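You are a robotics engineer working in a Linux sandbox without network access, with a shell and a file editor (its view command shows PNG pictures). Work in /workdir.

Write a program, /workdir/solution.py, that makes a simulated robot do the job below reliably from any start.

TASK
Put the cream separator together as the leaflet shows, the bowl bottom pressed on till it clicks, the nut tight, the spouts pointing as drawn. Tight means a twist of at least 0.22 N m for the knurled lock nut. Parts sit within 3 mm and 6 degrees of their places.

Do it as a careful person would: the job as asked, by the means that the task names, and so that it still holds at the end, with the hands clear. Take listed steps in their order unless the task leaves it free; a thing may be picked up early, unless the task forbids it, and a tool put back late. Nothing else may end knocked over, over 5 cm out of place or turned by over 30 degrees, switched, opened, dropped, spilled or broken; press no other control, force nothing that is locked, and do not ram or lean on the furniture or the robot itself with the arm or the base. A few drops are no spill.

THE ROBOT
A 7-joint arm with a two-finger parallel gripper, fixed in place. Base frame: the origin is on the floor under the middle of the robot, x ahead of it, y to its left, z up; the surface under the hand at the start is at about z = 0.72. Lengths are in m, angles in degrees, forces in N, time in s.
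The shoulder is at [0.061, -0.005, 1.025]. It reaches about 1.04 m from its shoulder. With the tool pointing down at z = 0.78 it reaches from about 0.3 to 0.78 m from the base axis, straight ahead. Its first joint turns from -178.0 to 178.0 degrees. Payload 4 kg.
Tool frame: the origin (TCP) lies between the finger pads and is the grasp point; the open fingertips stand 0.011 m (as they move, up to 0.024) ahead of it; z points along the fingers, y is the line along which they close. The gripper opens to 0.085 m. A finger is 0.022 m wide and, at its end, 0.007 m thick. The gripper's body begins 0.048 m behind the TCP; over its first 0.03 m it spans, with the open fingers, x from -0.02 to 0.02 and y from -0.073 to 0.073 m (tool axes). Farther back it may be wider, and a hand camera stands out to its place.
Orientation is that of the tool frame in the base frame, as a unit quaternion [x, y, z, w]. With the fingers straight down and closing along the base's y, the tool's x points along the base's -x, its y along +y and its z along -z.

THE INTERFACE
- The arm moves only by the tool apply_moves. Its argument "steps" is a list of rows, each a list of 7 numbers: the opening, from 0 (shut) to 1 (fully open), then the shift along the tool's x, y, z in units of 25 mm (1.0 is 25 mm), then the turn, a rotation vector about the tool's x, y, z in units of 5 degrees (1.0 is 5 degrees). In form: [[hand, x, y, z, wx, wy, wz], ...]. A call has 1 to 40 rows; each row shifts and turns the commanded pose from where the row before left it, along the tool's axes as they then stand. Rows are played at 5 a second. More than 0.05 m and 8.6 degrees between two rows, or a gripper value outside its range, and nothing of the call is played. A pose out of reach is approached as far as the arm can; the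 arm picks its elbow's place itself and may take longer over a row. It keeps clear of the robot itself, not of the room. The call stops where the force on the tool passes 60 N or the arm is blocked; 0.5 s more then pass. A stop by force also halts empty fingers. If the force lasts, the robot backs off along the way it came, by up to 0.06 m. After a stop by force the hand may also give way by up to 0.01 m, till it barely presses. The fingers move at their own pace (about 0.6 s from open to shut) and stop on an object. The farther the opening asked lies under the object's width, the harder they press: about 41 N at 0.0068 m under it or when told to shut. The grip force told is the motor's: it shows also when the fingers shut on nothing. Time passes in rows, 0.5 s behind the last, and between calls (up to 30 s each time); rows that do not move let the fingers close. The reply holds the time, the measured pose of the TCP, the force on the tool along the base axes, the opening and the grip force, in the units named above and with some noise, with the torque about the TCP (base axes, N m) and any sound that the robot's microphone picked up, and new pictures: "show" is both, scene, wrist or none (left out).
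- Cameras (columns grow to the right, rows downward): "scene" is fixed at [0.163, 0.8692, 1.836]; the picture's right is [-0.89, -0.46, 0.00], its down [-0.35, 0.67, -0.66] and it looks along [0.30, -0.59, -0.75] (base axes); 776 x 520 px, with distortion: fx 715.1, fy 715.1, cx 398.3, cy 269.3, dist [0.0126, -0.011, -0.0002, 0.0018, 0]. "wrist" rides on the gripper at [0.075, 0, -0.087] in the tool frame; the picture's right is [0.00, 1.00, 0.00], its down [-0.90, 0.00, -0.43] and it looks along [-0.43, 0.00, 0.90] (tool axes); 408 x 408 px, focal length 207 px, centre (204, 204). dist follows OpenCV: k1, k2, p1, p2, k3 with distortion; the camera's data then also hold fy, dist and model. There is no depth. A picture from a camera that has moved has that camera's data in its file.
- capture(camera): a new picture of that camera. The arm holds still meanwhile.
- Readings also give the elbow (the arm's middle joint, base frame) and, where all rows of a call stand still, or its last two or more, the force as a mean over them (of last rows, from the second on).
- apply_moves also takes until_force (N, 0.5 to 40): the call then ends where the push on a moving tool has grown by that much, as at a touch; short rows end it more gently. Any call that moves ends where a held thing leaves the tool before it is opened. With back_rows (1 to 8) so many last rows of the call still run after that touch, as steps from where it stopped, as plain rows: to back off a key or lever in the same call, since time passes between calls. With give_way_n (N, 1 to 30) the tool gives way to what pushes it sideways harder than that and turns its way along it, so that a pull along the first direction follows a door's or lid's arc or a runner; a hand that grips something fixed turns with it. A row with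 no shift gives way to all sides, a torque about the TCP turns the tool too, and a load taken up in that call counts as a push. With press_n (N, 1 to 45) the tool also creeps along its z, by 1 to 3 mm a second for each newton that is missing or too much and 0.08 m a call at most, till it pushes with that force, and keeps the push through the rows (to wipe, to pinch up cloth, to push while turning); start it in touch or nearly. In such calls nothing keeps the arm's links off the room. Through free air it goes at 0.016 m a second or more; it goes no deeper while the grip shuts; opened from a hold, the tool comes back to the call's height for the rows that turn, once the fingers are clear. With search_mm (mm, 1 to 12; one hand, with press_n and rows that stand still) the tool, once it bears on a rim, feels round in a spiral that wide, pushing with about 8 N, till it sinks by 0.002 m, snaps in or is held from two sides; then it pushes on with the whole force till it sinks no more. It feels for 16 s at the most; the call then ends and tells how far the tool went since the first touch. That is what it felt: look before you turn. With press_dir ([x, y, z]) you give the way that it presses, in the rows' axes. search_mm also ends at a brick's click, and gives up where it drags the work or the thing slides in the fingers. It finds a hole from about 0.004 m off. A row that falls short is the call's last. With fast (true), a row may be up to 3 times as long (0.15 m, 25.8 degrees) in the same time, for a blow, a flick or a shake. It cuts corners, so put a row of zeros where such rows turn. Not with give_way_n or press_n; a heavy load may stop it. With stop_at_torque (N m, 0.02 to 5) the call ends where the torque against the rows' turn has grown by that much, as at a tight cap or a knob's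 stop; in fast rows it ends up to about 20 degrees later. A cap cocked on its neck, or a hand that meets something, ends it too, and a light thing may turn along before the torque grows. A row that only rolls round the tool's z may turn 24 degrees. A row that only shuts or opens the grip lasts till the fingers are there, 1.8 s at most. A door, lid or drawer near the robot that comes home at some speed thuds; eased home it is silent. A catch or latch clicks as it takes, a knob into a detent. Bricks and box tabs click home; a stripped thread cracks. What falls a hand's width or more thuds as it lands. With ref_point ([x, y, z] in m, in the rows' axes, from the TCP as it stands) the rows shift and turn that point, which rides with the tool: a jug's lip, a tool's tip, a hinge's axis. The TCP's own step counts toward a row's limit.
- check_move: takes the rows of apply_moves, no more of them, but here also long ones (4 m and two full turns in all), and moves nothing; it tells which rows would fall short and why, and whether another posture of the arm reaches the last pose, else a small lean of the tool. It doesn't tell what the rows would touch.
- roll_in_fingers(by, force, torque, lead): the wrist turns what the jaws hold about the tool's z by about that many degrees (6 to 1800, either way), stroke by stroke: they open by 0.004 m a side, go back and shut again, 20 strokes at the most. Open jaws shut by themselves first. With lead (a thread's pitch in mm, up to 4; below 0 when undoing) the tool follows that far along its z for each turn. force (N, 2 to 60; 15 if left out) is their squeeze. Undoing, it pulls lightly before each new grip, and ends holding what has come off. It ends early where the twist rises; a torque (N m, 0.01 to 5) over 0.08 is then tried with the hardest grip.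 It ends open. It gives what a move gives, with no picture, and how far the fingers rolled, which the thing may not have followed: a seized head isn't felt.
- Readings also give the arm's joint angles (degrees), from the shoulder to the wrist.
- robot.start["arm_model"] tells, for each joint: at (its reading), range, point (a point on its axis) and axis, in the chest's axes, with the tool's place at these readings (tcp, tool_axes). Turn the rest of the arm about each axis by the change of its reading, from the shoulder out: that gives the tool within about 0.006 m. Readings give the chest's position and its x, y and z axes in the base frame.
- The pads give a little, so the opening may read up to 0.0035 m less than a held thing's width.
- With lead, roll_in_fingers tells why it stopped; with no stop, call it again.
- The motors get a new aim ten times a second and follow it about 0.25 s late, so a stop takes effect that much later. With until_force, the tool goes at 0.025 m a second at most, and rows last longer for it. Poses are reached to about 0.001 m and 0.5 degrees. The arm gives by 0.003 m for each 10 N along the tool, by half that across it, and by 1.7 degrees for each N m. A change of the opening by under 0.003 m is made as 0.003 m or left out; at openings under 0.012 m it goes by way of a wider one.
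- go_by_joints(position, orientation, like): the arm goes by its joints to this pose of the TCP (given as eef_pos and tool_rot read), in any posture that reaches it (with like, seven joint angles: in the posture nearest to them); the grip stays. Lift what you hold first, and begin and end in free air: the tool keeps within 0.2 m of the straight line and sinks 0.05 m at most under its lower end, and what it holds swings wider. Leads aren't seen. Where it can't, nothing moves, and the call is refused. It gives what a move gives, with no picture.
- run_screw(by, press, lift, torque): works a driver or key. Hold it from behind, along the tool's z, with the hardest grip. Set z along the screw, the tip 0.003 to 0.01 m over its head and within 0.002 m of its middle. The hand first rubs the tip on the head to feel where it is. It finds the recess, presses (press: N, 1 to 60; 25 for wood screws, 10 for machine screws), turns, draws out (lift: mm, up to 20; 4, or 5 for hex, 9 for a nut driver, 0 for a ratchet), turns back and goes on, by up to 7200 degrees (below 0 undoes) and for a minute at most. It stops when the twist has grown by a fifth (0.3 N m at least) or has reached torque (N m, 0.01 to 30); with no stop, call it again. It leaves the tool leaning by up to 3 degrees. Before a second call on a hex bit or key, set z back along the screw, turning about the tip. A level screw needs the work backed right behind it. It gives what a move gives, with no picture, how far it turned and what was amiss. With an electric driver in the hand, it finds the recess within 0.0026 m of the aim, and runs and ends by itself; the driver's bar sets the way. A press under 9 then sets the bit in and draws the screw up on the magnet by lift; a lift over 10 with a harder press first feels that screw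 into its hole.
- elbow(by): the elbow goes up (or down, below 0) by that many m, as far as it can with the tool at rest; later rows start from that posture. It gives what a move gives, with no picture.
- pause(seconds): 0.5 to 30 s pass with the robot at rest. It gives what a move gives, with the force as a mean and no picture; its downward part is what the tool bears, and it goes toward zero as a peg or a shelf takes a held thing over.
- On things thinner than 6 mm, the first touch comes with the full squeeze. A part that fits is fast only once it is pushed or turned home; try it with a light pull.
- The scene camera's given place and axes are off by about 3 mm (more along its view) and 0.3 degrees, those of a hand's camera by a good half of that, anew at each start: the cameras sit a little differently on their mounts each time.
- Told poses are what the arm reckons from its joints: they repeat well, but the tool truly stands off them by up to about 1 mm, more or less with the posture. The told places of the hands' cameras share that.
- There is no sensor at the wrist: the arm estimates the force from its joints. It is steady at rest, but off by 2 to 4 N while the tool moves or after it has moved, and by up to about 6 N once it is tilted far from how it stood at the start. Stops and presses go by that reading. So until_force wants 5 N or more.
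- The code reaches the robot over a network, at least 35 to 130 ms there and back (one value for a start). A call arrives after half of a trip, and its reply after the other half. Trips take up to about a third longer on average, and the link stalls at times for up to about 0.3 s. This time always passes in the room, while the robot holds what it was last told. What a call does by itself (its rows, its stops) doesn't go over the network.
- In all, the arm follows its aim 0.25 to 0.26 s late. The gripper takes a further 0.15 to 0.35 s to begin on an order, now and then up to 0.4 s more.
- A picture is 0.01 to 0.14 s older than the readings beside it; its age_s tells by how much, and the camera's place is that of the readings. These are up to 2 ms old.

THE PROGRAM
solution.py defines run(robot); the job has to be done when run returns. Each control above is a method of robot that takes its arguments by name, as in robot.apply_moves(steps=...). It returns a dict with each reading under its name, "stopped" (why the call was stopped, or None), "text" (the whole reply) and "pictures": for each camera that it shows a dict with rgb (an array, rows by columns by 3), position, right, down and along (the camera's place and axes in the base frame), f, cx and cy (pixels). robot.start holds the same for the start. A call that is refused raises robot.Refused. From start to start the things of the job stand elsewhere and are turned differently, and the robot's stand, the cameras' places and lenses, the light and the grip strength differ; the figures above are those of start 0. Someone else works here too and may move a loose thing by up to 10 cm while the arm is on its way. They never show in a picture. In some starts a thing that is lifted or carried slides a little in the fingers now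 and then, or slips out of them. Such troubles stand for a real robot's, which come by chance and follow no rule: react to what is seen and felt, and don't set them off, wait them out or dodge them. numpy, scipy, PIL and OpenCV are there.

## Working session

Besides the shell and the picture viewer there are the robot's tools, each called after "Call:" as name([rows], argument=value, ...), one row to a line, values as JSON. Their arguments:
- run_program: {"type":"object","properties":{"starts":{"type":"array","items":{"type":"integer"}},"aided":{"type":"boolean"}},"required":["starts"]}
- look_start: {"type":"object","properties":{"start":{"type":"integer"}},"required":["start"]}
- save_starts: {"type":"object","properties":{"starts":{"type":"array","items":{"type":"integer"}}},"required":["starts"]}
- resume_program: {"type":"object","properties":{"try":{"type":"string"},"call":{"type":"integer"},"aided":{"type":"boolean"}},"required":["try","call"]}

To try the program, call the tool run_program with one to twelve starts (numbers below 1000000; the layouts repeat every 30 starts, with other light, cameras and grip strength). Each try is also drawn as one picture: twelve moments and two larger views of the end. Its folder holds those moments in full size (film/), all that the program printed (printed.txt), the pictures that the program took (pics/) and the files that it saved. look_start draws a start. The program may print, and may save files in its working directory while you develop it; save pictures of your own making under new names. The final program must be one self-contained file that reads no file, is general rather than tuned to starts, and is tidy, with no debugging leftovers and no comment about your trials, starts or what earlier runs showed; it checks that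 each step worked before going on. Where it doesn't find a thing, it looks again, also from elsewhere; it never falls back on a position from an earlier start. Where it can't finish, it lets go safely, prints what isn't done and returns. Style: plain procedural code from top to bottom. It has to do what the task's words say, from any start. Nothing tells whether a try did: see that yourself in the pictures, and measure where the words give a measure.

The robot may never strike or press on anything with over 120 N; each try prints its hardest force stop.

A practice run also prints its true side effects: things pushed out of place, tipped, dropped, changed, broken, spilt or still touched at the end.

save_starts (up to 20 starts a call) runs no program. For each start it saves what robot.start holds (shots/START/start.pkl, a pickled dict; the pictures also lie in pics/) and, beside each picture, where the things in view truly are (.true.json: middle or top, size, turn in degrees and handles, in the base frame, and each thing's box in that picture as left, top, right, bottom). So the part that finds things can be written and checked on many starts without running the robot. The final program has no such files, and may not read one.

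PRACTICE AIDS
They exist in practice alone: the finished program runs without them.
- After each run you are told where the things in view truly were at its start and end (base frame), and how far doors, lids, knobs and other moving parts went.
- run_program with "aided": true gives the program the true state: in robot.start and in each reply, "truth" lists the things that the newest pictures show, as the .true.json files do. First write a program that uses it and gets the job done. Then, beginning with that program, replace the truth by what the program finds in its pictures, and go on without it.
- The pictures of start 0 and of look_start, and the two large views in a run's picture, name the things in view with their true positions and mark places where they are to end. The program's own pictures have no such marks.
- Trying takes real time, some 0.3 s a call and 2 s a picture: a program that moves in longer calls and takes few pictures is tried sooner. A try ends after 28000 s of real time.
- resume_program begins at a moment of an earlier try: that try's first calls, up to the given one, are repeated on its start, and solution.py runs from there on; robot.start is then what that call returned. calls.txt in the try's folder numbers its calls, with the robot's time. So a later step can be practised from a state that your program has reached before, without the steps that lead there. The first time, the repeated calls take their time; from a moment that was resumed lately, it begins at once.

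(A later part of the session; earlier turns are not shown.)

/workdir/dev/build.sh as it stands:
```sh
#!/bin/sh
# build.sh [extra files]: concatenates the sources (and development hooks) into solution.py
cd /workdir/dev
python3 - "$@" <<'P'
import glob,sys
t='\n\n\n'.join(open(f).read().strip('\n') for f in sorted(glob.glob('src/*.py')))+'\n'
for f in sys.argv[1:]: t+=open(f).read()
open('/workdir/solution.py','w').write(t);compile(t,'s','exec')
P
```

```bash
cd /workdir/dev; ./build.sh; cd ..; wc solution.py; awk 'length>120' solution.py | wc -l; python3 -m pyflakes solution.py 2>&1 | head; sed -n 1,520p solution.py
```

```text
 1735 11487 88139 solution.py
4
python3.13: No module named pyflakes
"""Assembles the cream separator as its leaflet shows.

Every part is described by its turned profile. The parts are found by fitting
their edges to pictures, taken in the order of the leaflet, measured in the
hand, set down by feel, and checked in their seats before the next one follows.
"""
import cv2
import numpy as np
from scipy.ndimage import maximum_filter
from scipy.optimize import linear_sum_assignment
from scipy.spatial.transform import Rotation

MM = 0.001
UP = np.array([0.0, 0.0, 1.0])
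DOWN = np.diag([1.0, -1.0, -1.0, 1.0])          # turns an upright frame into a tool that points down
TABLE = 0.72                                    # height of the table
TRAY = 0.007                                    # thickness of the mats
WALL, CURTAINS = 0.6, 0.48                      # how far the wall and its curtains are to the right of the base
WINDOW = (-0.35, 0.27)                          # the stretch between the curtains, towards the base's front
SHOULDER = np.array([0.061, -0.005, 1.025])
WRIST = 0.31                                    # from the TCP back to the wrist
SPAN = 0.085                                    # the gripper's full opening
CELL = 0.003                                    # mesh of the grid on which parts are searched for
FAINT = 0.01                                    # slope of brightness at which an edge begins to count
SEEN, CERTAIN = 0.35, 0.47                      # share of its edges that shows a part where expected, or anywhere

STATE = {}


# The parts, in mm from the middle of their feet. "solid" is the cross-section (radius, height),
# "rims" are circular edges (radius, height), "walls" are cylinders (radius, from, to), "lines"
# are straight edges, "tints" are circles (radius, height) of a known colour, and a "mark" is a
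# coloured stretch that tells how a part is turned. Some parts start on a "rack" of that height,
# and all are first looked for where they "rest" between two heights.
PARTS = {
    "base": dict(
        solid=[(0, 0), (56, 0), (51.5, 78), (43.2, 78), (43.2, 86), (4.3, 86), (4.3, 99), (3, 100), (0, 100)],
        rims=[(51.6, 77.8), (43.2, 85.8), (43.3, 78), (3.2, 100), (4.6, 86.2)], walls=[(4.3, 87, 98)],
        lines=[((-66, -74, 7), (66, -74, 7)), ((-66, 74, 7), (66, 74, 7)),
               ((-66, -74, 7), (-66, 74, 7)), ((66, -74, 7), (66, 74, 7))],
        tints=[(37, 86, "red"), (47, 78, "red")], mark=((61, -22, 47), (61, 22, 47), "black"), rests=(0, 0)),
    "bowl bottom": dict(
        solid=[(0, 0), (28, 0), (31, 9.3), (14.5, 20.4), (7.7, 20.4), (7.7, 71), (6.5, 72), (3.5, 72), (3.5, 40),
               (0, 40)],
        rims=[(31.1, 9.3), (14.6, 20.4), (3.5, 71.8), (6.6, 71.8)], walls=[(7.7, 22, 70)],
        tints=[(22, 16, "steel"), (1.5, 72, "dark")], rests=(0, 7)),
    "rubber ring": dict(
        solid=[(26.3, 1), (28.4, 0), (30.5, 1), (30.5, 3), (28.4, 4), (26.3, 3)],
        rims=[(30.6, 1.8), (26, 2)],
        tints=[(28.4, 3, "rubber"), (20, 3, "green")], rack=15, rests=(15, 15)),
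    "cone disc": dict(
        solid=[(8.4, 8.5), (25, 0), (25, 2), (8.4, 10.5)],
        rims=[(25.1, 0.9), (8.4, 10.3)],
        tints=[(17, 6, "steel"), (2, 14, "green")], rack=18, rests=(18, 18)),
    "top disc": dict(
        solid=[(8.2, 8.5), (25, 0), (25, 2), (11.3, 10), (11.3, 21.4), (8.2, 21.4)],
        rims=[(25.1, 1.6), (8, 21.4), (11.4, 21.4)], walls=[(11.3, 12, 20)],
        tints=[(18, 6, "white")], rack=18, rests=(0, 18)),
    "bowl hood": dict(
        solid=[(27, 0), (30, 0), (30, 25.3), (15.6, 40), (15.6, 45.6), (11.3, 45.6), (11.3, 37), (27, 24)],
        rims=[(30.1, 25.2), (11.2, 45.6), (15.6, 45.4), (30, 0), (27, 0.5)], walls=[(30, 1, 24)],
        tints=[(22, 34, "steel"), (5, 46, "dark")], rests=(0, 7)),
    "lock nut": dict(
        solid=[(8.3, 0), (16, 0), (16, 10), (15.5, 12), (8.2, 12)],
        rims=[(15.5, 11.8), (8, 11.9), (16, 1.1), (8.3, 0.3)], walls=[(16.1, 1, 10)],
        tints=[(11.5, 12, "brass"), (3, 12, "dark")], rests=(0, 7)),
    "skim milk spout": dict(
        solid=[(44, 0), (47.7, 0), (47.7, 54), (55, 54), (55, 77), (51.5, 77), (51.5, 59), (38, 59),
               (27, 73.2), (23.2, 73.2), (35, 56), (44, 56)],
        rims=[(55.2, 76.7), (51.4, 76.4), (23.2, 73), (27.2, 73.2), (47.7, 0), (54.8, 54.5)],
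        walls=[(55, 55, 76), (47.7, 1, 52)],
        lines=[((57, -13, 70), (121, -9, 58)), ((57, 13, 70), (121, 9, 58))],
        tints=[(44, 60, "blue"), (32, 67, "blue")], mark=((66, 0, 66), (114, 0, 58), "blue"), rests=(0, 7)),
    "cream spout": dict(
        solid=[(46, 0), (50, 0), (50, 5), (55, 5), (55, 29), (51.5, 29), (51.5, 10), (35.7, 10), (23.2, 23.2),
               (19.2, 23.2), (33, 7), (46, 7)],
        rims=[(55.3, 29), (51.3, 28.6), (19.1, 23), (23.4, 23.2), (35.7, 10), (54.5, 5.6)], walls=[(55.1, 6, 28)],
        lines=[((57, -10, 22), (121, -6, 10)), ((57, 10, 22), (121, 6, 10))],
        tints=[(29, 17, "yellow")], mark=((66, 0, 19), (114, 0, 10), "yellow"), rests=(0, 7)),
    "float chamber": dict(
        solid=[(2.5, 0), (50, 0), (50, 6), (55, 6), (55, 35), (51.5, 35), (51.5, 10), (33, 10), (33, 15),
               (30, 15), (30, 10), (2.5, 10)],
        rims=[(55.3, 35), (51.3, 34.4), (2.6, 9.9), (33, 15.3), (55, 6.4)], walls=[(55.1, 7, 34)],
        tints=[(15, 10, "steel")], rests=(0, 7)),
    "float": dict(
        solid=[(0, 0), (28, 0), (28, 14), (8, 15), (8, 17), (0, 17)],
        rims=[(27.8, 13.8), (8, 16), (27.6, 1.2)], walls=[(27.9, 2, 13)],
        tints=[(18, 15, "orange"), (4, 17, "orange")], rests=(0, 7)),
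    "milk tank": dict(
        solid=[(5.5, 0), (50, 0), (50, 5), (58, 6), (74, 22), (80.5, 82), (76.8, 82), (70, 24), (55, 9), (11, 9),
               (8.5, 20.5), (5.5, 20.5)],
        rims=[(81, 82), (76.4, 82), (5.5, 20.5)],
        tints=[(35, 9, "steel"), (2, 20.5, "dark")], rests=(0, 7)),
    "tap pin": dict(
        solid=[(0, 0), (4, 0), (4, 13), (9.6, 13), (9.6, 16), (4, 21), (4, 79), (9.6, 80), (9.6, 97), (0, 97)],
        rims=[(9.6, 95.5), (9.4, 79.5), (9.8, 15)], walls=[(9.6, 81, 94), (4, 22, 78)],
        tints=[(5, 97, "black"), (2, 60, "black"), (2, 35, "black")], rack=8, rests=(6, 9)),
    "peg": dict(solid=[(0, 0), (12, 0), (12, 32), (0, 32)], rims=[(12, 32)]),
    "rails": dict(solid=[(0, 0), (38, 0), (38, 15), (0, 15)], rims=[(38, 15)]),
    "finger pads": dict(
        solid=[(0, 0)], rims=[],
        lines=[((x, side * y, z), (u, side * v, w)) for side in (-1, 1) for x, y, z, u, v, w in (
            (-11, 42.8, 5, -11, 42.8, -21), (-10, 41.3, 7, 11, 40.9, 7),
            (11.3, 41, 7, 11.3, 50, 7), (11, 44, 7, 11, 44, -24))]),
}

# The parts in the order of the leaflet.
ORDER = ["bowl bottom", "rubber ring"] + 6 * ["cone disc"] + [
    "top disc", "bowl hood", "lock nut", "skim milk spout", "cream spout", "float chamber", "float",
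    "milk tank", "tap pin"]

# The room that a part takes, as upright cylinders (offset along x, radius, from, to), where one is too coarse.
BULK = {
    "base": [(0, 57, 0, 86), (0, 5, 0, 100), (0, 90, 0, 9), (40, 38, 0, 50)],
    "bowl bottom": [(0, 31, 0, 20), (0, 8, 0, 72)],
    "top disc": [(0, 25, 0, 8), (0, 12, 0, 22)],
    "bowl hood": [(0, 30, 0, 30), (0, 18, 0, 46)],
    "skim milk spout": [(0, 56, 0, 77), (66, 14, 54, 72), (88, 14, 52, 68), (110, 14, 48, 64)],
    "cream spout": [(0, 56, 0, 29), (66, 12, 6, 24), (88, 12, 4, 20), (110, 14, 0, 16)],
}

# How the parts are held, in mm and the best way first: by a stretch of that "width", across the middle or
# on a "wall" of that radius, at the height "waist" and with the fingertips "depth" beyond it. The jaws open
# by "play", and the hand may lean from the part's axis by "slant" degrees. A thin rim that lies flat
# springs out of a firm grip: it is taken with the fingertips on the ground, shut by just a "pinch".
GRIPS = {
    "bowl bottom": [dict(width=15.4, waist=waist, depth=depth, play=14, slant=slant)
                    for waist, depth, slant in ((34, 12, 30), (41, 10, 120), (45, 5, 120))],
    "rubber ring": [dict(width=6, wall=28.4, waist=2, depth=depth, play=7, slant=30) for depth in (4.5, 3)],
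    "cone disc": [*(dict(width=50, waist=1, depth=depth, play=10, slant=180) for depth in (8, 5, 4)),
                  dict(width=50, waist=1, depth=1.5, play=6, slant=0, pinch=(1.6, 1.2, 0.8))],
    "top disc": [dict(width=22, waist=17, depth=5, play=14, slant=30),
                 dict(width=50, waist=1, depth=5, play=10, slant=180)],
    "bowl hood": [dict(width=60, waist=16, depth=depth, play=10, slant=180) for depth in (8, 2)],
    "lock nut": [dict(width=32, waist=6, depth=depth, play=10, slant=180) for depth in (3.5, 0, -2)],
    "skim milk spout": [dict(width=4, wall=53, waist=70, depth=8, play=10, slant=45)],
    "cream spout": [dict(width=4, wall=53, waist=22, depth=9, play=10, slant=45)],
    "float chamber": [dict(width=4, wall=53, waist=26, depth=11, play=12, slant=45)],
    "float": [dict(width=56, waist=9, depth=depth, play=9, slant=180) for depth in (6, 1.5)],
    "milk tank": [dict(width=5, wall=78, waist=70, depth=12, play=16, slant=45)],
    "tap pin": [dict(width=width, waist=waist, depth=depth, play=play, slant=120)
                for width, waist, depth, play in ((19, 87, 9, 14), (19, 87, 4, 14), (19, 87, 2, 6), (8, 30, 4, 14))],
}
SQUEEZE = 9                                     # the jaws shut by so many mm under the width

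# Where the parts go: the part that takes them, the height of their feet over the table in mm when they
# are seated and when they begin to fit closely, how far over the seat the fingertips have to stay
# ("floor"), which way they point from the base's front, and how far the hand may lean, if not 30 degrees.
SEATS = {
    "bowl bottom": dict(on="base", height=87.7, mouth=100),
    "rubber ring": dict(on="bowl bottom", height=96.5, mouth=121, floor=23),
    "cone disc": dict(on="bowl bottom", height=100, mouth=152, floor=2),
    "top disc": dict(on="bowl bottom", height=120.6, mouth=152),
    "bowl hood": dict(on="bowl bottom", height=100.3, mouth=123),
    "lock nut": dict(on="bowl hood", height=157, mouth=160),
    "skim milk spout": dict(on="bowl hood", height=78, mouth=90, points=-90),
    "cream spout": dict(on="skim milk spout", height=147.7, mouth=155, points=0),
    "float chamber": dict(on="cream spout", height=170, mouth=177),
    "float": dict(on="float chamber", height=179.8, mouth=186, floor=7.2),
    "milk tank": dict(on="float chamber", height=199.5, mouth=205),
    "tap pin": dict(on="milk tank", height=207, mouth=220, slant=75),
}
DISC_STEP = 3.45                                # by so many mm each cone disc sits over the one before
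NUT_TRAVEL, NUT_PITCH = 11, 2                   # mm that the nut goes down its thread, in all and with each turn
NUT_TWIST = 0.35                                # N m

# Ranges of log(red / green), log(blue / green) and log(brightness).
TINTS = dict(
    black=((-0.3, -0.2, -9), (0.3, 0.5, -0.7)), dark=((-9, -9, -9), (9, 9, -0.6)),
    blue=((-2, 0.25, -9), (-0.35, 1, 1)), brass=((0.05, -2, -1.4), (0.5, -0.75, 1)),
    green=((-0.7, -0.2, -1.5), (-0.1, 0.05, 1)), orange=((0.18, -1.5, -0.4), (0.7, -0.25, 1)),
    red=((0.3, -0.15, -1.3), (1.4, 0.15, 1)), rubber=((0.22, -0.35, -1), (0.9, 0, 1)),
    steel=((-0.12, -0.08, -1.2), (0.08, 0.08, 1)), white=((-0.07, -0.07, -0.3), (0.07, 0.07, 1)),
    yellow=((0, -1.6, -9), (0.35, -0.35, 1)))

# The leaflet: its width, and how far back and up its upper edge lies from the lower one.
SHEET = (0.42, 0.177, 0.238)


def rot(vector):
    return cv2.Rodrigues(np.asarray(vector, float))[0]


def rot_z(degrees):
    return rot(UP * np.radians(degrees))


def rotvec(matrix):
    return Rotation.from_matrix(matrix).as_rotvec()


def pose(position=(0, 0, 0), axes=np.eye(3)):
    frame = np.eye(4)
    frame[:3, :3], frame[:3, 3] = axes, position
    return frame


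def inverse(frame):
    return pose(-frame[:3, :3].T @ frame[:3, 3], frame[:3, :3].T)


def apply(frame, points):
    return points @ frame[:3, :3].T + frame[:3, 3]


def shifted(frame, by):
    return pose(frame[:3, 3] + by, frame[:3, :3])


def at_height(frame, height):
    return shifted(frame, UP * (height - frame[2, 3]))


def wrap(degrees):
    return (degrees + 180) % 360 - 180


def heading(frame):
    return np.degrees(np.arctan2(frame[1, 0] - frame[0, 1], frame[0, 0] + frame[1, 1]))


def lean(frame):
    return np.degrees(np.arccos(np.clip(frame[2, 2], -1, 1)))


def apart(a, b):
    return np.linalg.norm(a[:2, 3] - b[:2, 3])


def circle(radius, height, count):
    angle = np.linspace(0, 2 * np.pi, count, endpoint=False)
    return np.c_[radius * np.cos(angle), radius * np.sin(angle), np.full(count, height)]


def middle(name, frame):
    return apply(frame, UP * PARTS[name]["height"] / 2)


def turned_over(name, frame):
    return frame @ pose(UP * PARTS[name]["height"]) @ DOWN


def levelled(name, frame):
    """The part turned about its middle, by the least that makes its axis plumb."""
    way = np.cross(frame[:3, 2], UP * np.sign(frame[2, 2]))
    axes = rot(way * np.arcsin(min(np.linalg.norm(way), 1)) / (np.linalg.norm(way) + 1e-9)) @ frame[:3, :3]
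    return pose(middle(name, frame) - axes[:, 2] * PARTS[name]["height"] / 2, axes)


def extent(name, frame):
    """The heights of the part's lowest and highest point."""
    radius, height = np.transpose(PARTS[name]["solid"]) * MM
    centres, out = frame[2, 3] + height * frame[2, 2], radius * np.hypot(*frame[:2, 2])
    return (centres - out).min(), (centres + out).max()


def fingertip(width):
    """How far the fingertips stand ahead of the TCP at this opening."""
    return np.sqrt(0.0571 ** 2 - (width / 2 - 0.0049) ** 2) - 0.0325


def hand_boxes(width):
    """Pads, finger links and body of the gripper as boxes (low and high corner) in the tool frame."""
    tip, gap = fingertip(width), width / 2
    boxes = [((-0.02, -0.073, -0.1), (0.02, 0.073, -0.053))]
    for half, near, far, back, front in ((0.0112, 0, 0.0075, 0.042, 0), (0.0112, 0, 0.015, 0.05, 0.022),
                                         (0.0135, 0.005, 0.036, 0.075, 0.046)):
        boxes.append(((-half, gap + near, tip - back), (half, gap + far, tip - front)))
        boxes.append(((-half, -gap - far, tip - back), (half, -gap - near, tip - front)))
    return np.array(boxes)


def prepare_parts():
    """Adds to each part its size, a raster of its cross-section and points along its edges."""
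    for name, part in PARTS.items():
        solid = np.array(part["solid"], float)
        part["bulk"] = BULK.get(name, [(0, solid[:, 0].max(), 0, solid[:, 1].max())])
        part["radius"], part["height"] = solid.max(0) * MM
        raster = np.zeros((300, 200), np.uint8)
        cv2.fillPoly(raster, [np.int32(np.round(solid * 2 + [0, 4]))], 1)
        part["raster"] = cv2.erode(raster, np.ones((3, 3), np.uint8)) > 0
        points, along = [], []
        for radius, height in part["rims"]:
            ring = circle(radius, height, int(np.clip(2.4 * radius, 16, 96)))
            points.append(ring)
            along.append(np.cross(UP, ring) / radius)
        for a, b in np.array(part.get("lines", []), float):
            length = np.linalg.norm(b - a)
            points.append(np.linspace(a, b, int(np.clip(length / 3, 9, 30)))[1:-1])
            along.append(np.tile((b - a) / length, (len(points[-1]), 1)))
        part["edge"] = np.concatenate([np.full(len(p), i) for i, p in enumerate(points)])
        part["points"], part["along"] = np.vstack(points) * MM, np.vstack(along)


def make_view(picture, tool=None, width=None):
    """A picture with its camera; a wrist picture also has the hand that hides part of it."""
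    axes = np.array([picture["right"], picture["down"], picture["along"]], float).T
    rgb = np.asarray(picture["rgb"], np.float32) / 255
    tone = cv2.GaussianBlur(0.7 * np.arcsin(np.sqrt(0.04 + 0.92 * rgb)), (0, 0), 0.7)
    return dict(told=pose(picture["position"], Rotation.from_matrix(axes).as_matrix()), tool=tool, width=width,
                rgb=rgb, dx=cv2.Scharr(tone, -1, 1, 0) / 32, dy=cv2.Scharr(tone, -1, 0, 1) / 32,
                glare=cv2.erode(np.float32(rgb.min(2) > 0.96), np.ones((3, 3), np.uint8)),
                focal=np.array([picture["f"], picture.get("fy", picture["f"])]),
                centre=np.array([picture["cx"], picture["cy"]]) - 0.5, dist=picture.get("dist"))


def camera(view):
    return view["told"] if view["tool"] is None else view["told"] @ STATE["mount"]


def project(view, points):
    local = apply(inverse(camera(view)), points)
    xy = local[..., :2] / np.maximum(local[..., 2:], 0.01)
    if view["dist"] is not None:
        k1, k2, p1, p2, k3 = view["dist"]
        x, y = np.clip(xy[..., 0], -2, 2), np.clip(xy[..., 1], -2, 2)
        r2 = x * x + y * y
        gain = 1 + r2 * (k1 + r2 * (k2 + r2 * k3))
        xy = np.stack([x * gain + 2 * p1 * x * y + p2 * (r2 + 2 * x * x),
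                       y * gain + 2 * p2 * x * y + p1 * (r2 + 2 * y * y)], -1)
    return xy * view["focal"] + view["centre"]


def sample(image, pixels):
    return cv2.remap(image, pixels.astype(np.float32), None, cv2.INTER_LINEAR, borderMode=cv2.BORDER_REPLICATE)


def inside(name, points):
    """Which of these points, given in the part's frame, lie in its body."""
    column = np.minimum(np.hypot(points[..., 0], points[..., 1]) * 2000 + 0.5, 199).astype(int)
    row = np.clip(points[..., 2] * 2000 + 4.5, 0, 299).astype(int)
    return PARTS[name]["raster"][row, column]


def behind_part(name, frame, points, eye):
    """Which points the part, standing at this frame, hides from the eye."""
    part = PARTS[name]
    start = apply(inverse(frame), points)
    way = apply(inverse(frame), eye) - start
    way /= np.linalg.norm(way, axis=1, keepdims=True)
    nearest = ((UP * part["height"] / 2 - start) * way).sum(1)
    size = np.hypot(part["radius"], part["height"] / 2)
    first, last = np.maximum(nearest - size, 1.5 * MM), np.maximum(nearest + size, 1.5 * MM)
    steps = first[:, None] + (last - first)[:, None] * np.linspace(0, 1, 48) ** 1.5
    return inside(name, start[:, None] + way[:, None] * steps[..., None]).any(1)


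def behind_spout(name, frame, points, eye):
    """Which points the spout of such a part hides from the eye."""
    hidden = np.zeros(len(points), bool)
    way = (eye - points) / np.linalg.norm(eye - points, axis=1, keepdims=True)
    for offset, radius, low, high in PARTS[name]["bulk"][1:] if "spout" in name else []:
        centre = apply(frame, np.array([offset, 0, (low + high) / 2]) * MM) - points
        hidden |= ((centre * way).sum(1) > 0) & (np.linalg.norm(np.cross(centre, way), axis=1) < 1.2 * radius * MM)
    return hidden


def in_sight(view, points):
    """Which points lie in the picture and are not hidden by the gripper."""
    pixels = project(view, points)
    rows, columns = view["rgb"].shape[:2]
    free = (pixels > 3).all(1) & (pixels < [columns - 4, rows - 4]).all(1)
    if view["tool"] is None:
        return free
    eye = apply(inverse(view["tool"]), camera(view)[:3, 3])
    way = apply(inverse(view["tool"]), points) - eye + 1e-9
    for low, high in hand_boxes(view["width"]):
        a, b = (low - 1.2 * MM - eye) / way, (high + 1.2 * MM - eye) / way
        free &= np.minimum(a, b).max(1) > np.minimum(np.maximum(a, b).min(1), 1)
    return free & (pixels[:, 1] < 0.8 * rows)


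def visible_edges(name, frame, view, cover=(), lines_only=False):
    """Points on the part's edges and outline that this view shows, their directions and edge numbers."""
    part = PARTS[name]
    eye = camera(view)[:3, 3]
    x, y, _ = apply(inverse(frame), eye)
    points, along, edge = [part["points"]], [part["along"]], [part["edge"]]
    for number, (radius, low, high) in enumerate(part.get("walls", [])):
        if np.hypot(x, y) > 1.3 * radius * MM:
            heights = np.linspace(low, high, int((high - low) / 3) + 2)
            for side in (-1, 1):
                angle = np.arctan2(y, x) + side * np.arccos(radius * MM / np.hypot(x, y))
                points.append((np.outer(heights, UP) + radius * np.array([np.cos(angle), np.sin(angle), 0])) * MM)
                along.append(np.tile(UP, (len(heights), 1)))
                edge.append(np.full(len(heights), -1 - number))
    points, along, edge = np.vstack(points), np.vstack(along), np.concatenate(edge)
    world = apply(frame, points)
    free = in_sight(view, world) & (edge >= len(part["rims"]) if lines_only else True)
    for other, place in [(name, frame), *cover]:
        if free.any():
            free[free] = ~behind_part(other, place, world[free], eye)
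    for other, place in cover:
        free &= ~behind_spout(other, place, world, eye)
    return points[free], along[free], edge[free]


def edge_profiles(name, frame, view, offsets, cover, lines_only=False):
    """The edge strength across each visible edge point, and how the point moves with the part's pose."""
    points, along, edge = visible_edges(name, frame, view, cover, lines_only)
    if len(points) < 8:
        return None
    world = apply(frame, points)
    pixels = project(view, world)
    tangent = project(view, apply(frame, points + along * 1e-4)) - pixels
    tangent /= np.linalg.norm(tangent, axis=1, keepdims=True) + 1e-12
    normal = tangent[:, ::-1] * [1, -1]
    across = pixels[:, None] + normal[:, None] * offsets[:, None]
    dx, dy = sample(view["dx"], across), sample(view["dy"], across)
    crossing = np.linalg.norm(dx * normal[:, None, :1] + dy * normal[:, None, 1:], axis=2)
    running = np.linalg.norm(dx * tangent[:, None, :1] + dy * tangent[:, None, 1:], axis=2)
    slope = np.stack([((project(view, world + step) - pixels) * normal).sum(1) for step in np.eye(3) * 1e-4], 1) * 1e4
    slope = np.c_[slope, np.cross(world - middle(name, frame), slope) @ frame[:3, :3]]
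    return dict(edge=edge, crossing=crossing, strength=np.maximum(crossing - 1.5 * running, 0), slope=slope,
                weight=1 - 0.8 * sample(view["glare"], pixels[None])[0])


def moved(name, frame, change):
    """The part shifted along the base axes and turned about its own axes through its middle."""
    pivot = pose(UP * PARTS[name]["height"] / 2)
    return shifted(frame @ pivot @ pose(axes=rot(change[3:])) @ inverse(pivot), change[:3])


def nearest_edges(profile, offsets):
    """For each point the offset in pixels of the nearest edge, and the trust in it."""
    crossing = profile["crossing"]
    peak = np.zeros(crossing.shape, bool)
    peak[:, 1:-1] = (crossing[:, 1:-1] >= crossing[:, :-2]) & (crossing[:, 1:-1] > crossing[:, 2:])
    trust = peak * profile["strength"] / (profile["strength"] + FAINT)
    best = np.clip((trust * np.exp(-offsets ** 2 / 3)).argmax(1), 1, len(offsets) - 2)
    rows = np.arange(len(best))
    before, at, after = crossing[rows, best - 1], crossing[rows, best], crossing[rows, best + 1]
    between = np.clip(0.5 * (before - after) / np.minimum(before - 2 * at + after, -1e-9), -0.5, 0.5)
    return offsets[best] + between * (offsets[1] - offsets[0]), trust[rows, best]


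def fit(name, guess, views, shift=3, rise=2, tilt=2, spin=0, cover=()):
    """Fits the part to the views from a guess that is off by about so many mm and degrees.

    Gives the pose, the share of its visible edges that the pictures bear out, and that of its second rim alone.
    """
    spread = np.r_[np.array([shift, shift, rise]) * MM, np.radians([tilt, tilt, spin])] + 1e-6
    random = np.random.default_rng(0)
    frame, total = guess, np.zeros(6)
    for scale in (1.0, 0.3):
        offsets = np.arange(-14, 14.1, 0.5)
        profiles = [p for p in (edge_profiles(name, frame, view, offsets, cover) for view in views) if p]
        if not profiles:
            return guess, 0.0, 0.0
        strength = np.vstack([p["strength"] for p in profiles])
        slope = np.vstack([p["slope"] for p in profiles])
        keep = random.permutation(len(slope))[:500]
        strength, slope = strength[keep] / (strength[keep] + 2 * FAINT), slope[keep]
        mean, sigma = np.zeros(6), spread * scale
        for blur in (2.5, 2, 1.5, 1, 0.5)[0 if scale == 1 else 2:]:
            table = cv2.GaussianBlur(strength, (0, 1), blur * scale ** 0.5)
            trials = mean + sigma * random.normal(size=(400, 6))
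            trials[0] = mean
            index = np.clip(np.rint(trials @ slope.T * 2) + len(offsets) // 2, 0, len(offsets) - 1).astype(int)
            merit = table[np.arange(len(slope)), index].mean(1) - 0.004 * (((total + trials) / spread) ** 2).sum(1)
            best = trials[np.argsort(-merit)[:20]]
            mean, sigma = best[:6].mean(0), best.std(0) + 0.05 * spread * scale
        frame, total = moved(name, frame, mean), total + mean
    offsets = np.arange(-2.5, 2.6, 0.5)
    for _ in range(3):
        profiles = [p for p in (edge_profiles(name, frame, view, offsets, cover) for view in views) if p]
        if not profiles:
            return guess, 0.0, 0.0
        for profile in profiles:
            profile["miss"], profile["trust"] = nearest_edges(profile, offsets)
        slope, miss, trust = (np.concatenate([p[key] for p in profiles]) for key in ("slope", "miss", "trust"))
        change = np.zeros(6)
        for _ in range(4):
            weight = trust / (1 + ((miss - slope @ change) / 0.6) ** 2)
            change = np.linalg.solve(slope.T @ (slope * weight[:, None]) + np.diag(spread ** -2),
                                     slope.T @ (weight * miss) - total / spread ** 2)
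        frame, total = moved(name, frame, change), total + change
    weight, edge = (np.concatenate([p[key] for p in profiles]) for key in ("weight", "edge"))
    borne = trust * np.exp(-(miss - slope @ change) ** 2)
    return frame, np.average(borne, weights=weight), borne[edge == 1].sum() / (weight[edge == 1].sum() + 3)


def calibrate(views):
    """Finds how the wrist camera sits on its mount from where it sees the open finger pads."""
    mounts = np.array([inverse(view["tool"]) @ view["told"] for view in views])
    told = pose(mounts[:, :3, 3].mean(0), Rotation.from_matrix(mounts[:, :3, :3]).mean().as_matrix())
    in_tool = [dict(view, tool=None, told=told) for view in views]
    starts = [pose(told[:3, 2] * depth) for depth in (-0.005, 0, 0.005)]
    pads, score, _ = max((fit("finger pads", start, in_tool, 3, 3, 0) for start in starts), key=lambda f: f[1])
    STATE["eye"] = inverse(pads) @ told
    STATE["mount"] = inverse(told) @ STATE["eye"]
    return score


def likeness(rgb, tint):
    """From 0 to 1, how well these colours pass for the tint."""
    shade = np.log(rgb + 0.02)
    shade = np.stack([shade[..., 0] - shade[..., 1], shade[..., 2] - shade[..., 1], shade.max(-1)], -1)
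    return np.exp(-(((shade - np.clip(shade, *TINTS[tint])) / [0.08, 0.1, 0.25]) ** 2).sum(-1))


def colours_at(points, views, cover):
    """The colours that the views show at those of these points that nothing hides."""
    colours = [np.zeros((0, 3))]
    for view in views:
        free = in_sight(view, points)
        for name, frame in cover:
            free &= ~behind_part(name, frame, points, camera(view)[:3, 3])
        colours.append(sample(view["rgb"], project(view, points)[None])[0][free])
    return np.vstack(colours)


def tint_match(name, frame, views, anyhow):
    """How well the part's colours agree with the views; only its main one counts if it may lie anyhow."""
    match, least = 1.0, 0.25 if anyhow else 0.4
    for radius, height, tint in PARTS[name]["tints"]:
        if tint == PARTS[name]["tints"][0][2] or not anyhow:
            points = apply(frame, circle(radius, height + 0.5, 24) * MM)
            colours = [colours_at(points, [view], [] if anyhow else [(name, frame)]) for view in views]
            like = max((likeness(np.median(some, 0), tint) for some in colours if len(some) > 3), default=0.67)
```

```bash
cd /workdir; sed -n 520,1010p solution.py
```

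```text
            like = max((likeness(np.median(some, 0), tint) for some in colours if len(some) > 3), default=0.67)
            match *= least + (1 - least) * like
    return match


def turned_to_mark(name, frame, views, cover=()):
    """Turns a part that is not round about its axis till its lines and its mark agree with the views.

    Gives the pose and how clearly the lines show.
    """
    part = PARTS[name]
    mark = np.linspace(*part["mark"][:2], 9) * MM
    merits = []
    for angle in np.arange(0, 360, 1.5):
        turned = frame @ pose(axes=rot_z(angle))
        colours = colours_at(apply(turned, mark), views, [(name, frame)])
        match = (likeness(colours, part["mark"][2]).sum() + 1) / (len(colours) + 4)
        found, seen = np.full(len(part["lines"]), 0.2), np.full(len(part["lines"]), 4.0)
        for view in views:
            profile = edge_profiles(name, turned, view, np.arange(-2.0, 2.1), cover, lines_only=True)
            if profile:
                line, strength = profile["edge"] - len(part["rims"]), profile["strength"].max(1)
                np.add.at(found, line, strength / (strength + FAINT))
                np.add.at(seen, line, 1)
        clear = 1 / np.mean(seen / found)
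        merits.append((clear * (0.3 + match), angle, clear))
    _, angle, clear = max(merits)
    return fit(name, frame @ pose(axes=rot_z(angle)), views, 1, 1, 1, 1, cover)[0], clear


def scan(views, corner, size):
    """What the views show in each cell of a box: its colour, and a quadratic form that tells edges by direction."""
    rows, columns, layers = np.int32(np.array(size) / CELL)
    flat = np.dstack([*np.meshgrid(np.arange(rows), np.arange(columns), indexing="ij"), np.zeros((rows, columns))])
    images = []
    for view in views:
        field = ((view["dx"] + 1j * view["dy"]) ** 2).sum(2)
        field /= abs(field) + (1.5 * FAINT) ** 2
        images.append(cv2.GaussianBlur(np.dstack([field.real, field.imag]), (0, 0), 0.7))
    edges, rgb = np.zeros((layers, rows, columns, 6), np.float32), np.zeros((layers, rows, columns, 3), np.float16)
    for layer in range(layers):
        points, cells = apply(corner, (flat.reshape(-1, 3) + UP * layer) * CELL), np.zeros((rows * columns, 10))
        for view, image in zip(views, images):
            local = apply(inverse(camera(view)), points)
            shown = np.nonzero((abs(local[:, :2]) < local[:, 2:]).all(1) & (local[:, 2] > 0.05))[0]
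            shown = shown[in_sight(view, points[shown])]
            local, (column, row) = local[shown], np.int32(np.rint(project(view, points[shown]))).T
            cosine, sine = image[row, column].T[..., None]
            to_box = (inverse(corner) @ camera(view))[:3, :3].T
            a, b = (to_box[i] - local[:, i:i + 1] / local[:, 2:] * to_box[2] for i in (0, 1))
            form = (cosine * (paired(b, b) - paired(a, a)) - sine * (paired(a, b) + paired(b, a)))
            form *= 2 / (a * a + b * b).sum(1, keepdims=True)
            weight = (local * local).sum(1, keepdims=True) ** -2.5
            cells[shown] += weight * np.c_[form, view["rgb"][row, column], np.ones(len(shown))]
        edges[layer], rgb[layer] = np.split((cells[:, :9] / (cells[:, 9:] + 20)).reshape(rows, columns, 9), [6], 2)
    return dict(corner=corner, views=views, edges=edges, rgb=rgb)


def paired(a, b):
    return a[..., [0, 1, 2, 0, 0, 1]] * b[..., [0, 1, 2, 1, 2, 2]]


def leanings(tilts):
    """Orientations that lean by these angles to all sides."""
    return [rot_z(side) @ rot([0, np.radians(tilt), 0]) @ rot_z(-side) for tilt in tilts
            for side in np.linspace(0, 360, max(round(38 * np.sin(np.radians(tilt))), 1), endpoint=False)]


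def outline_from_above(name, turn):
    """Points in mm on the first two rims of a part that is turned so, and on its flanks if it lies; their directions."""
    part = PARTS[name]
    rims = [circle(*part["rims"][0], 20), circle(*part["rims"][1], 10)]
    points = np.vstack(rims) @ turn.T
    along = np.vstack([np.cross(UP, rim) / np.hypot(*rim[0, :2]) for rim in rims]) @ turn.T
    for radius, low, high in part.get("walls", []) if abs(turn[2, 2]) < 0.6 else []:
        flank = np.cross(UP, turn[:, 2]) / np.hypot(*turn[:2, 2]) * radius
        axis = np.outer(np.arange(low, high, 5), turn[:, 2])
        points = np.vstack([points, axis + flank, axis - flank])
        along = np.vstack([along, np.tile(turn[:, 2], (2 * len(axis), 1))])
    return points, along


def likely_poses(name, box, rests, tilts, count):
    """The poses in the box, resting between these heights, at which edges and colour are most like the part's."""
    part = PARTS[name]
    low, high = (int((height - box["corner"][2, 3]) / CELL + 0.5) for height in rests)

    def around(cells, point):
        x, y, z = np.int32(np.rint(point / CELL))
        z = np.clip(z, -low, len(cells) - high - 1)
        return cells[low + z:high + z + 1], (-x, -y)

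    tinted = np.array([np.float32(likeness(np.float32(layer), part["tints"][0][2])) for layer in box["rgb"]])
    spots = np.vstack([circle(radius, height, 6) for radius, height, tint in part["tints"]
                       if tint == part["tints"][0][2]])
    frames, merits, layers = [], [], []
    for turn in leanings(tilts):
        foot = -np.array([*middle(name, pose(axes=turn))[:2], extent(name, pose(axes=turn))[0]])
        points, along = outline_from_above(name, turn)
        edges = colour = 0
        for point, way in zip(points, along):
            cells, shift = around(box["edges"], foot + point * MM)
            edges += np.roll(cells @ np.float32(paired(way, way) * [1, 1, 1, 2, 2, 2]), shift, (1, 2))
        for point in spots @ turn.T:
            colour += np.roll(*around(tinted, foot + point * MM), (1, 2))
        merit = (edges / len(along) + 0.05) * (0.3 + 0.7 * np.minimum(1.3 * colour / len(spots), 1))
        frames.append(pose(foot, turn))
        merits.append(merit.max(0))
        layers.append(np.uint8(merit.argmax(0)))
    merit, best = np.max(merits, 0), np.argmax(merits, 0)
    peaks = sorted(zip(*np.nonzero(merit == maximum_filter(merit, 7))), key=lambda cell: -merit[cell])[:count]
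    return [box["corner"] @ shifted(frames[best[cell]], np.array([*cell, low + int(layers[best[cell]][cell])]) * CELL)
            for cell in peaks]


def candidates(name, box, rests, tilts, known=None):
    """Poses at which the box may hold this part, each with a merit from 0 to 1.

    With a list of the things whose places are known, the part may lie anyhow between them.
    """
    found, anyhow = [], known is not None
    for guess in likely_poses(name, box, rests, tilts, 20 if anyhow else 14 if PARTS[name]["radius"] < 0.04 else 6):
        if any(np.linalg.norm((middle(name, guess) - middle(*other))[:2]) < 0.7 * PARTS[other[0]]["radius"]
               for other in known or []):
            continue
        cover = [other for other in known or [] if apart(other[1], guess) < 0.16]
        showing = [view for view in box["views"] if in_sight(view, apply(guess, PARTS[name]["points"])).mean() > 0.3]
        showing = sorted(showing, key=lambda view: apart(camera(view), guess))[:4]
        starts = [(guess, 6), (levelled(name, guess), 2) if abs(guess[2, 2]) > 0.94 else (guess, 12)]
        frame, score, inner = max((fit(name, start, showing, 3, 3, tilt, 0, cover) for start, tilt in starts),
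                                  key=lambda result: result[1])
        match = tint_match(name, frame, showing if anyhow else showing[:3], anyhow)
        if anyhow and score * match > 0.2:
            frame, score, inner = max((frame, score, inner), fit(name, frame, showing, 2, 2, 8, 0, cover),
                                      key=lambda result: result[1])
            shown = sum(in_sight(view, apply(frame, PARTS[name]["points"])).mean() for view in showing)
            match *= min(shown / 2, 1) * (1.25 if lean(frame) < 25 and inner > 0.12 else 1)
        if anyhow and name == "rubber ring":
            within = colours_at(apply(frame, circle(20, 2, 24) * MM), showing, [])
            match *= 1 - likeness(within, "red").sum() / (2 * len(within) + 1)
        if "mark" in PARTS[name] and score * match > 0.25:
            frame = turned_to_mark(name, frame, showing, cover)[0]
            score = fit(name, frame, showing, 1, 1, 1, 1, cover)[1]
        if any(inside(other, apply(inverse(at) @ frame, PARTS[name]["points"])).mean() > 0.2 for other, at in cover):
            continue
        lowest = extent(name, frame)[0]
        astray = max(abs(lowest - np.clip(lowest, *rests)) - 0.005, 0)
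        found.append((score * match * np.exp(-(astray / 0.005) ** 2), frame))
    return [(merit, frame) for merit, frame in found if merit > 0.25]


def find_parts(names, box):
    """Shares out the round things in the box among these parts; gives each one's pose, or None."""
    places, entries = [], []
    for name in dict.fromkeys(names):
        rests = TABLE + np.array(PARTS[name]["rests"]) * MM
        tilts = (0,) if PARTS[name]["rests"][0] else (0, 9, 18)
        entries += [(merit, name, frame) for merit, frame in candidates(name, box, rests, tilts)]
    for merit, name, frame in sorted(entries, key=lambda entry: -entry[0]):
        for place in places:
            first, (_, there) = next(iter(place.items()))
            if apart(frame, there) < 0.9 * max(PARTS[name]["radius"], PARTS[first]["radius"]):
                place.setdefault(name, (merit, frame))
                break
        else:
            places.append({name: (merit, frame)})
    merits = np.array([[place.get(name, [0])[0] for place in places] + [0.01] * len(names) for name in names])
    chosen = linear_sum_assignment(merits, maximize=True)[1]
    return [places[i][name][1] if i < len(places) else None for name, i in zip(names, chosen)]


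def find_leaflet(views, base):
    """The middle of the leaflet's lower edge, with x to its back, from where white paper borders on darker things."""
    width, back, up = SHEET
    corners = np.array([(0, -width / 2, 0), (0, width / 2, 0), (back, width / 2, up), (back, -width / 2, up)])
    sides = list(zip(corners, np.roll(corners, -1, 0)))
    outline = np.vstack([np.linspace(a, b, 12)[1:-1] for a, b in sides])
    inward = np.repeat([corners.mean(0) - (a + b) / 2 for a, b in sides], 10, 0)
    inward /= np.linalg.norm(inward, axis=1, keepdims=True)
    papers = []
    for view in views:
        paper = cv2.morphologyEx(cv2.blur(view["rgb"].min(2), (3, 3)), cv2.MORPH_CLOSE, np.ones((7, 7)))
        paper[int(len(paper) * (1 if view["tool"] is None else 0.56)):] = np.nan
        paper[0] = paper[-1] = paper[:, 0] = paper[:, -1] = np.nan
        papers.append(paper)

    def contrast(trials, points):
        turned = np.exp(1j * (trials[:, 2:] + np.pi)) * (points[:, 0] + 1j * points[:, 1])
        local = np.dstack([turned.real + trials[:, :1], turned.imag + trials[:, 1:2], 0 * turned.real + points[:, 2]])
        merit = 0
        for view, paper in zip(views, papers):
            inner, outer = np.split(sample(paper, project(view, apply(base, local))), 2, 1)
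            merit += np.nansum(np.clip(inner - outer, -0.12, 0.12) * inner, 1) * (3 if view["tool"] is None else 1)
        return merit

    random = np.random.default_rng(0)
    trials = random.uniform([-0.45, -0.5, -0.6], [-0.1, 0.5, 0.6], (20000, 3))
    for band in (0.025, 0.015, 0.01, 0.006, 0.004):
        points = np.vstack([outline + band * inward, outline - band * inward])
        best = trials[np.argsort(-np.concatenate([contrast(some, points) for some in np.array_split(trials, 10)]))[:60]]
        trials = np.vstack([best, best.repeat(40, 0) + random.normal(size=(2400, 3)) * band / 2 * [1, 1, 4]])
    return base @ pose([*best[0, :2], 0], rot_z(180 + np.degrees(best[0, 2])))


def arm_at(angles):
    """The tool's pose at these joint angles, and a point on each joint's axis with that axis."""
    model = STATE["robot"].start["arm_model"]
    frame, points, axes = pose(STATE["reading"]["chest position"]), [], []
    for angle, at, point, axis in zip(angles, model["at"], np.array(model["point"]), np.array(model["axis"])):
        points.append(apply(frame, point))
        axes.append(frame[:3, :3] @ axis)
        turn = rot(axis / np.linalg.norm(axis) * np.radians(angle - at))
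        frame = frame @ pose(point - turn @ point, turn)
    return frame @ pose(model["tcp"], np.transpose(model["tool_axes"])), np.array(points), np.array(axes)


def joints_for(target):
    """Joint angles that reach this pose with the elbow up, or None."""
    reach = np.linalg.norm(apply(target, -WRIST * UP) - SHOULDER)
    if not 0.27 < reach < 0.722:
        return None
    angles = np.array([bearing(target), 35, 0, 75, 0, 65, wrap(heading(target @ DOWN) - bearing(target))])
    for _ in range(40):
        frame, points, axes = arm_at(angles)
        error = np.r_[target[:3, 3] - frame[:3, 3], 0.3 * rotvec(target[:3, :3] @ frame[:3, :3].T)]
        if np.linalg.norm(error) < 3e-4:
            angles = wrap(angles)
            low, high = np.transpose(STATE["robot"].start["arm_model"]["range"])
            return angles if (angles > low + 4).all() and (angles < high - 4).all() else None
        slope = np.r_[np.cross(axes, frame[:3, 3] - points).T, 0.3 * axes.T] * [1, 1, 0, 1, 1, 1, 1]
        step = np.degrees(slope.T @ np.linalg.solve(slope @ slope.T + 1e-4 * np.eye(6), error))
        angles = angles + step * min(1, 25 / abs(step).max())
    return None


def bearing(frame):
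    """The direction in which the shoulder sees this place."""
    return np.degrees(np.arctan2(frame[1, 3] - SHOULDER[1], frame[0, 3] - SHOULDER[0]))


def hand_over(place, tilt=0, turn=0):
    """The tool at this place with the camera on its outer side, leaning outward and turned by so much."""
    return pose(place, rot_z(bearing(pose(place))) @ rot([0, -np.radians(tilt), 0]) @ rot_z(turn)) @ DOWN


def in_reach(frame):
    """The same pose, drawn in towards the shoulder or pushed out from it as far as the arm needs."""
    outward = rot_z(bearing(frame))[:, 0]
    for shift in sorted(np.arange(-0.3, 0.15, 0.02), key=abs):
        if joints_for(shifted(frame, outward * shift)) is not None:
            return shifted(frame, outward * shift)
    return None


def hand_balls(width):
    """Balls (x, y, z, radius) in the tool frame that fill the fingers, the gripper, its camera and the wrist."""
    tip, gap = fingertip(width) / MM, width / 2 / MM
    finger = [(x, gap + 3.7, tip - back, 4) for x in (-7.5, 0, 7.5) for back in (3.7, 11, 19)]
    finger += [(x, gap + 8, tip - 30, 8) for x in (-4, 4)]
    finger += [(0, gap + 19, tip - 46, 14), (0, 0.55 * gap + 36, tip - 65, 14), (0, 50, -82, 18)]
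    body = [(0, 0, -88, 38), (0, 0, -125, 42), (80, 0, -97, 34), (45, 0, -128, 30)]
    body += [(0, 0, z, 48) for z in (-170, -210, -250, -290)]
    return np.array(finger + [(x, -y, z, r) for x, y, z, r in finger] + body) * MM


def part_balls(name, grip):
    """Small balls in the tool frame around a part that the hand holds."""
    rings = [circle(radius, height, 16) + [x, 0, 0] for x, radius, low, high in PARTS[name]["bulk"]
             for height in (low, (low + high) / 2, high)]
    points = apply(grip, np.vstack([np.zeros(3), *rings]) * MM)
    return np.c_[points, np.full(len(points), MM)]


def room_around(centres, radii, skip=()):
    """How near each of these sets of balls comes to the table, the leaflet, the wall and the things."""
    gap = np.where(radii > 0.01, centres[..., 2] - TABLE - TRAY, 1.0)
    for thing in STATE["things"] + STATE["racks"]:
        if thing["frame"] is not None and not any(thing is other for other in skip):
            x, y, z = np.moveaxis(apply(inverse(thing["frame"]), centres), 2, 0) / MM
            for offset, radius, low, high in PARTS[thing["name"]]["bulk"]:
                out, over = np.hypot(x - offset, y) - radius, np.maximum(low - z, z - high)
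                distance = np.hypot(np.maximum(out, 0), np.maximum(over, 0)) + np.minimum(np.maximum(out, over), 0)
                gap = np.minimum(gap, distance * MM)
    if STATE["leaflet"] is not None:
        width, back, up = SHEET
        x, y, z = np.moveaxis(apply(inverse(STATE["leaflet"]), centres), 2, 0)
        gap = np.minimum(gap, np.max([(z * back - x * up) / np.hypot(back, up), abs(y) - width / 2, z - up], 0) - 0.008)
        front, right, _ = np.moveaxis(apply(inverse(STATE["table"]), centres), 2, 0)
        beside = np.minimum(front - WINDOW[0], WINDOW[1] - front)
        gap = np.minimum(gap, np.minimum(WALL - right, np.maximum(CURTAINS - right, beside)))
    return (gap - radii).min(1)


def clearance(tools, balls, skip=()):
    """The room around these balls in the tool frame at each of these poses of the tool."""
    tools = np.asarray(tools)
    return room_around(np.einsum("pij,nj->pni", tools[:, :3, :3], balls[:, :3]) + tools[:, None, :3, 3],
                       balls[:, 3], skip)


def hand_clearance(tools, width=None):
    """The room around the hand and what it holds at each of these poses."""
    balls, held = hand_balls(width or STATE["reading"]["width"]), STATE["held"]
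    if held:
        balls = np.vstack([balls, part_balls(held["name"], STATE["grip"])])
    return clearance(tools, balls, [held])


def forearm_clearance(postures):
    joints = np.array([arm_at(angles)[1] for angles in postures])
    return room_around(np.linspace(joints[:, 3], joints[:, 5], 7, axis=1), np.full(7, 0.055))


def reachable(targets):
    """Whether the arm reaches all these poses in much the same posture, with its forearm clear."""
    postures = []
    for target in targets:
        postures.append(joints_for(target))
        if postures[-1] is None or forearm_clearance(postures[-1:])[0] < 0.005:
            return False
    return np.ptp(postures, axis=0).max() < 60


def call(control, **arguments):
    """Uses one of the robot's controls and keeps its reading; a refusal counts as a stop."""
    try:
        STATE["reading"] = getattr(STATE["robot"], control)(**arguments)
    except STATE["robot"].Refused as refusal:
        STATE["reading"] = dict(STATE["reading"], stopped=f"refused: {refusal}", heard=None)
    STATE["sounds"] += STATE["reading"].get("heard") or ""
    STATE["pinching"] &= "left the tool" not in (STATE["reading"]["stopped"] or "")
    return STATE["reading"]


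def tool():
    return pose(STATE["reading"]["eef_pos"], Rotation.from_quat(STATE["reading"]["tool_rot"]).as_matrix())


def still(rows):
    return [[STATE["opening"], 0, 0, 0, 0, 0, 0]] * rows


def look():
    reading = call("apply_moves", steps=still(1), show="wrist")
    return make_view(reading["pictures"]["wrist"], tool(), reading["width"])


def set_opening(width):
    opening = float(np.clip(width / SPAN, 0, 1))
    if opening != STATE["opening"]:
        STATE.update(opening=opening, pinching=False)
        call("apply_moves", steps=still(2))


def move(target, pace=0.03, **options):
    """Goes straight to this pose in rows of at most this length; tells why it was stopped, or None."""
    for _ in range(2):
        start = STATE["aim"]
        way, turn = target[:3, 3] - start[:3, 3], rotvec(start[:3, :3].T @ target[:3, :3])
        count = int(min(max(np.linalg.norm(way) / pace, np.degrees(np.linalg.norm(turn)) / 6), 39)) + 1
        rows = [[STATE["opening"], *(way @ start[:3, :3] @ rot(turn * i / count) / count / 0.025),
                 *(np.degrees(turn) / count / 5)] for i in range(count)]
        stopped = call("apply_moves", steps=np.array(rows).tolist(), **options)["stopped"]
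        share = np.clip((tool() - start)[:3, 3] @ way / (way @ way + 1e-12), 0, 1) if stopped else 1
        STATE["aim"] = pose(start[:3, 3] + share * way, start[:3, :3] @ rot(share * turn))
        if np.linalg.norm((tool() - STATE["aim"])[:3, 3]) < 0.004:
            break
        STATE["aim"] = tool()
        if stopped:
            break
    return stopped


def rise(by, pace=0.03, **options):
    return move(shifted(STATE["aim"], UP * by), pace, **options)


def step_aside():
    """Goes sideways by the least that leaves the way up free, as from under a spout."""
    column = np.outer(np.arange(0, 0.2, 0.02), UP)
    for far in np.arange(0, 0.15, 0.02):
        ways = circle(far, 0, 12 if far else 1)
        rooms = [hand_clearance([shifted(tool(), step) for step in [*np.linspace(0, way, 8), *(way + column)]])
                 for way in ways]
        for room, way in sorted(zip(rooms, ways), key=lambda option: -option[0][4:].min()):
            if room.min() > min(room[0], 0.01) - 0.004 and (not far or reachable([shifted(tool(), way)])):
                return move(shifted(tool(), way), 0.008, until_force=7) if far else None
    return None


def back_off():
    """Goes up till the hand, with what it holds or else wide open, is clear of everything."""
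    step_aside()
    heights = np.arange(0.04, 0.2, 0.01)
    room = hand_clearance([shifted(tool(), UP * height) for height in heights], None if STATE["held"] else SPAN)
    return rise(heights[np.argmax(room >= min(0.012, room.max()))], 0.02)


def feel(control, **arguments):
    """Uses a control that finds its own way, and goes on from where it ends."""
    reading = call(control, **arguments)
    STATE["aim"] = tool()
    return reading


def swing(target, angles):
    """Goes by the joints to this pose and posture, in stages if the robot refuses the whole way at once."""
    for stages in (1, 8):
        postures = np.linspace(STATE["reading"]["joint angles"], angles, stages + 1)[1:]
        for stop, posture in zip([arm_at(posture)[0] for posture in postures[:-1]] + [target], postures):
            orientation = Rotation.from_matrix(stop[:3, :3]).as_quat()
            stopped = call("go_by_joints", position=stop[:3, 3].tolist(), orientation=orientation.tolist(),
                           like=posture.tolist())["stopped"]
            STATE["aim"] = tool() if stopped else stop
            if stopped:
                break
        if not stopped or "refused" not in stopped:
            break
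    return stopped


def way_to(target, upright):
    """Poses and postures on the lowest clear way to the target, with the hand upright halfway if asked; or None."""
    start, ways = tool(), []
    for height in (0, 0.9, 0.96, 1.02, 1.08, 1.14, 1.2)[upright:]:
        leave, come = ([in_reach(at_height(end, height))] * bool(height > end[2, 3] + 0.01) for end in (start, target))
        halfway = [in_reach(hand_over([*(start + target)[:2, 3] / 2, height]))] if upright else []
        stops = leave + halfway + come + [target]
        angles = [None if stop is None else joints_for(stop) for stop in stops]
        if all(a is not None for a in angles):
            legs = zip([STATE["reading"]["joint angles"]] + angles, angles)
            postures = np.vstack([np.linspace(a, b, 30) for a, b in legs])
            path = np.array([arm_at(posture)[0] for posture in postures])
            room = np.minimum(hand_clearance(path), forearm_clearance(postures))
            near_ends = [room[i] + 0.1 * np.linalg.norm(path[:, :2, 3] - path[i, :2, 3], axis=1) for i in (0, -1)]
            ways.append(((room - np.minimum(np.min(near_ends, 0), 0.025)).min(), list(zip(stops, angles))))
            if ways[-1][0] > -0.003:
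                break
    return max([(-0.015, None), *ways], key=lambda way: way[0])[1]


def travel(target):
    """Goes to a pose in free air; tells why it did not get there, or None."""
    if target is None or hand_clearance([target])[0] < -0.002:
        return "there is no room for the hand"
    for upright in (False, True):
        way = way_to(target, upright)
        trouble = None if way else "refused: there is no clear way"
        for stop, angles in way or []:
            trouble = trouble or swing(stop, angles)
        if trouble is None or "refused" not in trouble:
            break
    return trouble


def thing_named(name):
    return next(thing for thing in STATE["things"] if thing["name"] == name)


def tower():
    """The base and the parts that are on it."""
    return [thing for thing in STATE["things"] if thing["done"]]


def tower_top():
    return max(thing["frame"][2, 3] + PARTS[thing["name"]]["height"] for thing in tower())


def seat_of(thing):
    """Where the part belongs: on the part that takes it and, within their play, on the separator's axis."""
    seat = SEATS[thing["name"]]
    place, bowl = thing_named(seat["on"])["frame"][:2, 3], thing_named("bowl bottom")
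    if bowl["done"]:
        drift = bowl["frame"][:2, 3] - place
        place = place + drift * (1 if seat["on"] == "bowl hood" else MM / max(np.linalg.norm(drift), MM))
    discs = sum(other["name"] == thing["name"] and other is not thing for other in tower())
    return pose([*place, TABLE + (seat["height"] + discs * DISC_STEP) * MM],
                rot_z(heading(thing_named("base")["frame"]) + seat.get("points", 0)))


def on_tower(thing):
    return apart(thing["frame"], thing_named("base")["frame"]) < 0.03 and thing["frame"][2, 3] > TABLE + 0.06


def holds(frame, grip, tilt, side):
    """Poses of the tool, in the frame of a part that lies so, that grip it at this tilt from all around."""
    waist = np.array([0, side * grip.get("wall", 0), grip["waist"]]) * MM
    found = []
    for turn in range(0, 360, 10):
        hold = pose(axes=rot_z(turn)) @ pose(waist, rot([0, -np.radians(tilt), 0])) @ DOWN
        lower_corner = -np.clip(14 * (frame @ hold)[2, 0], -5, 5)
```

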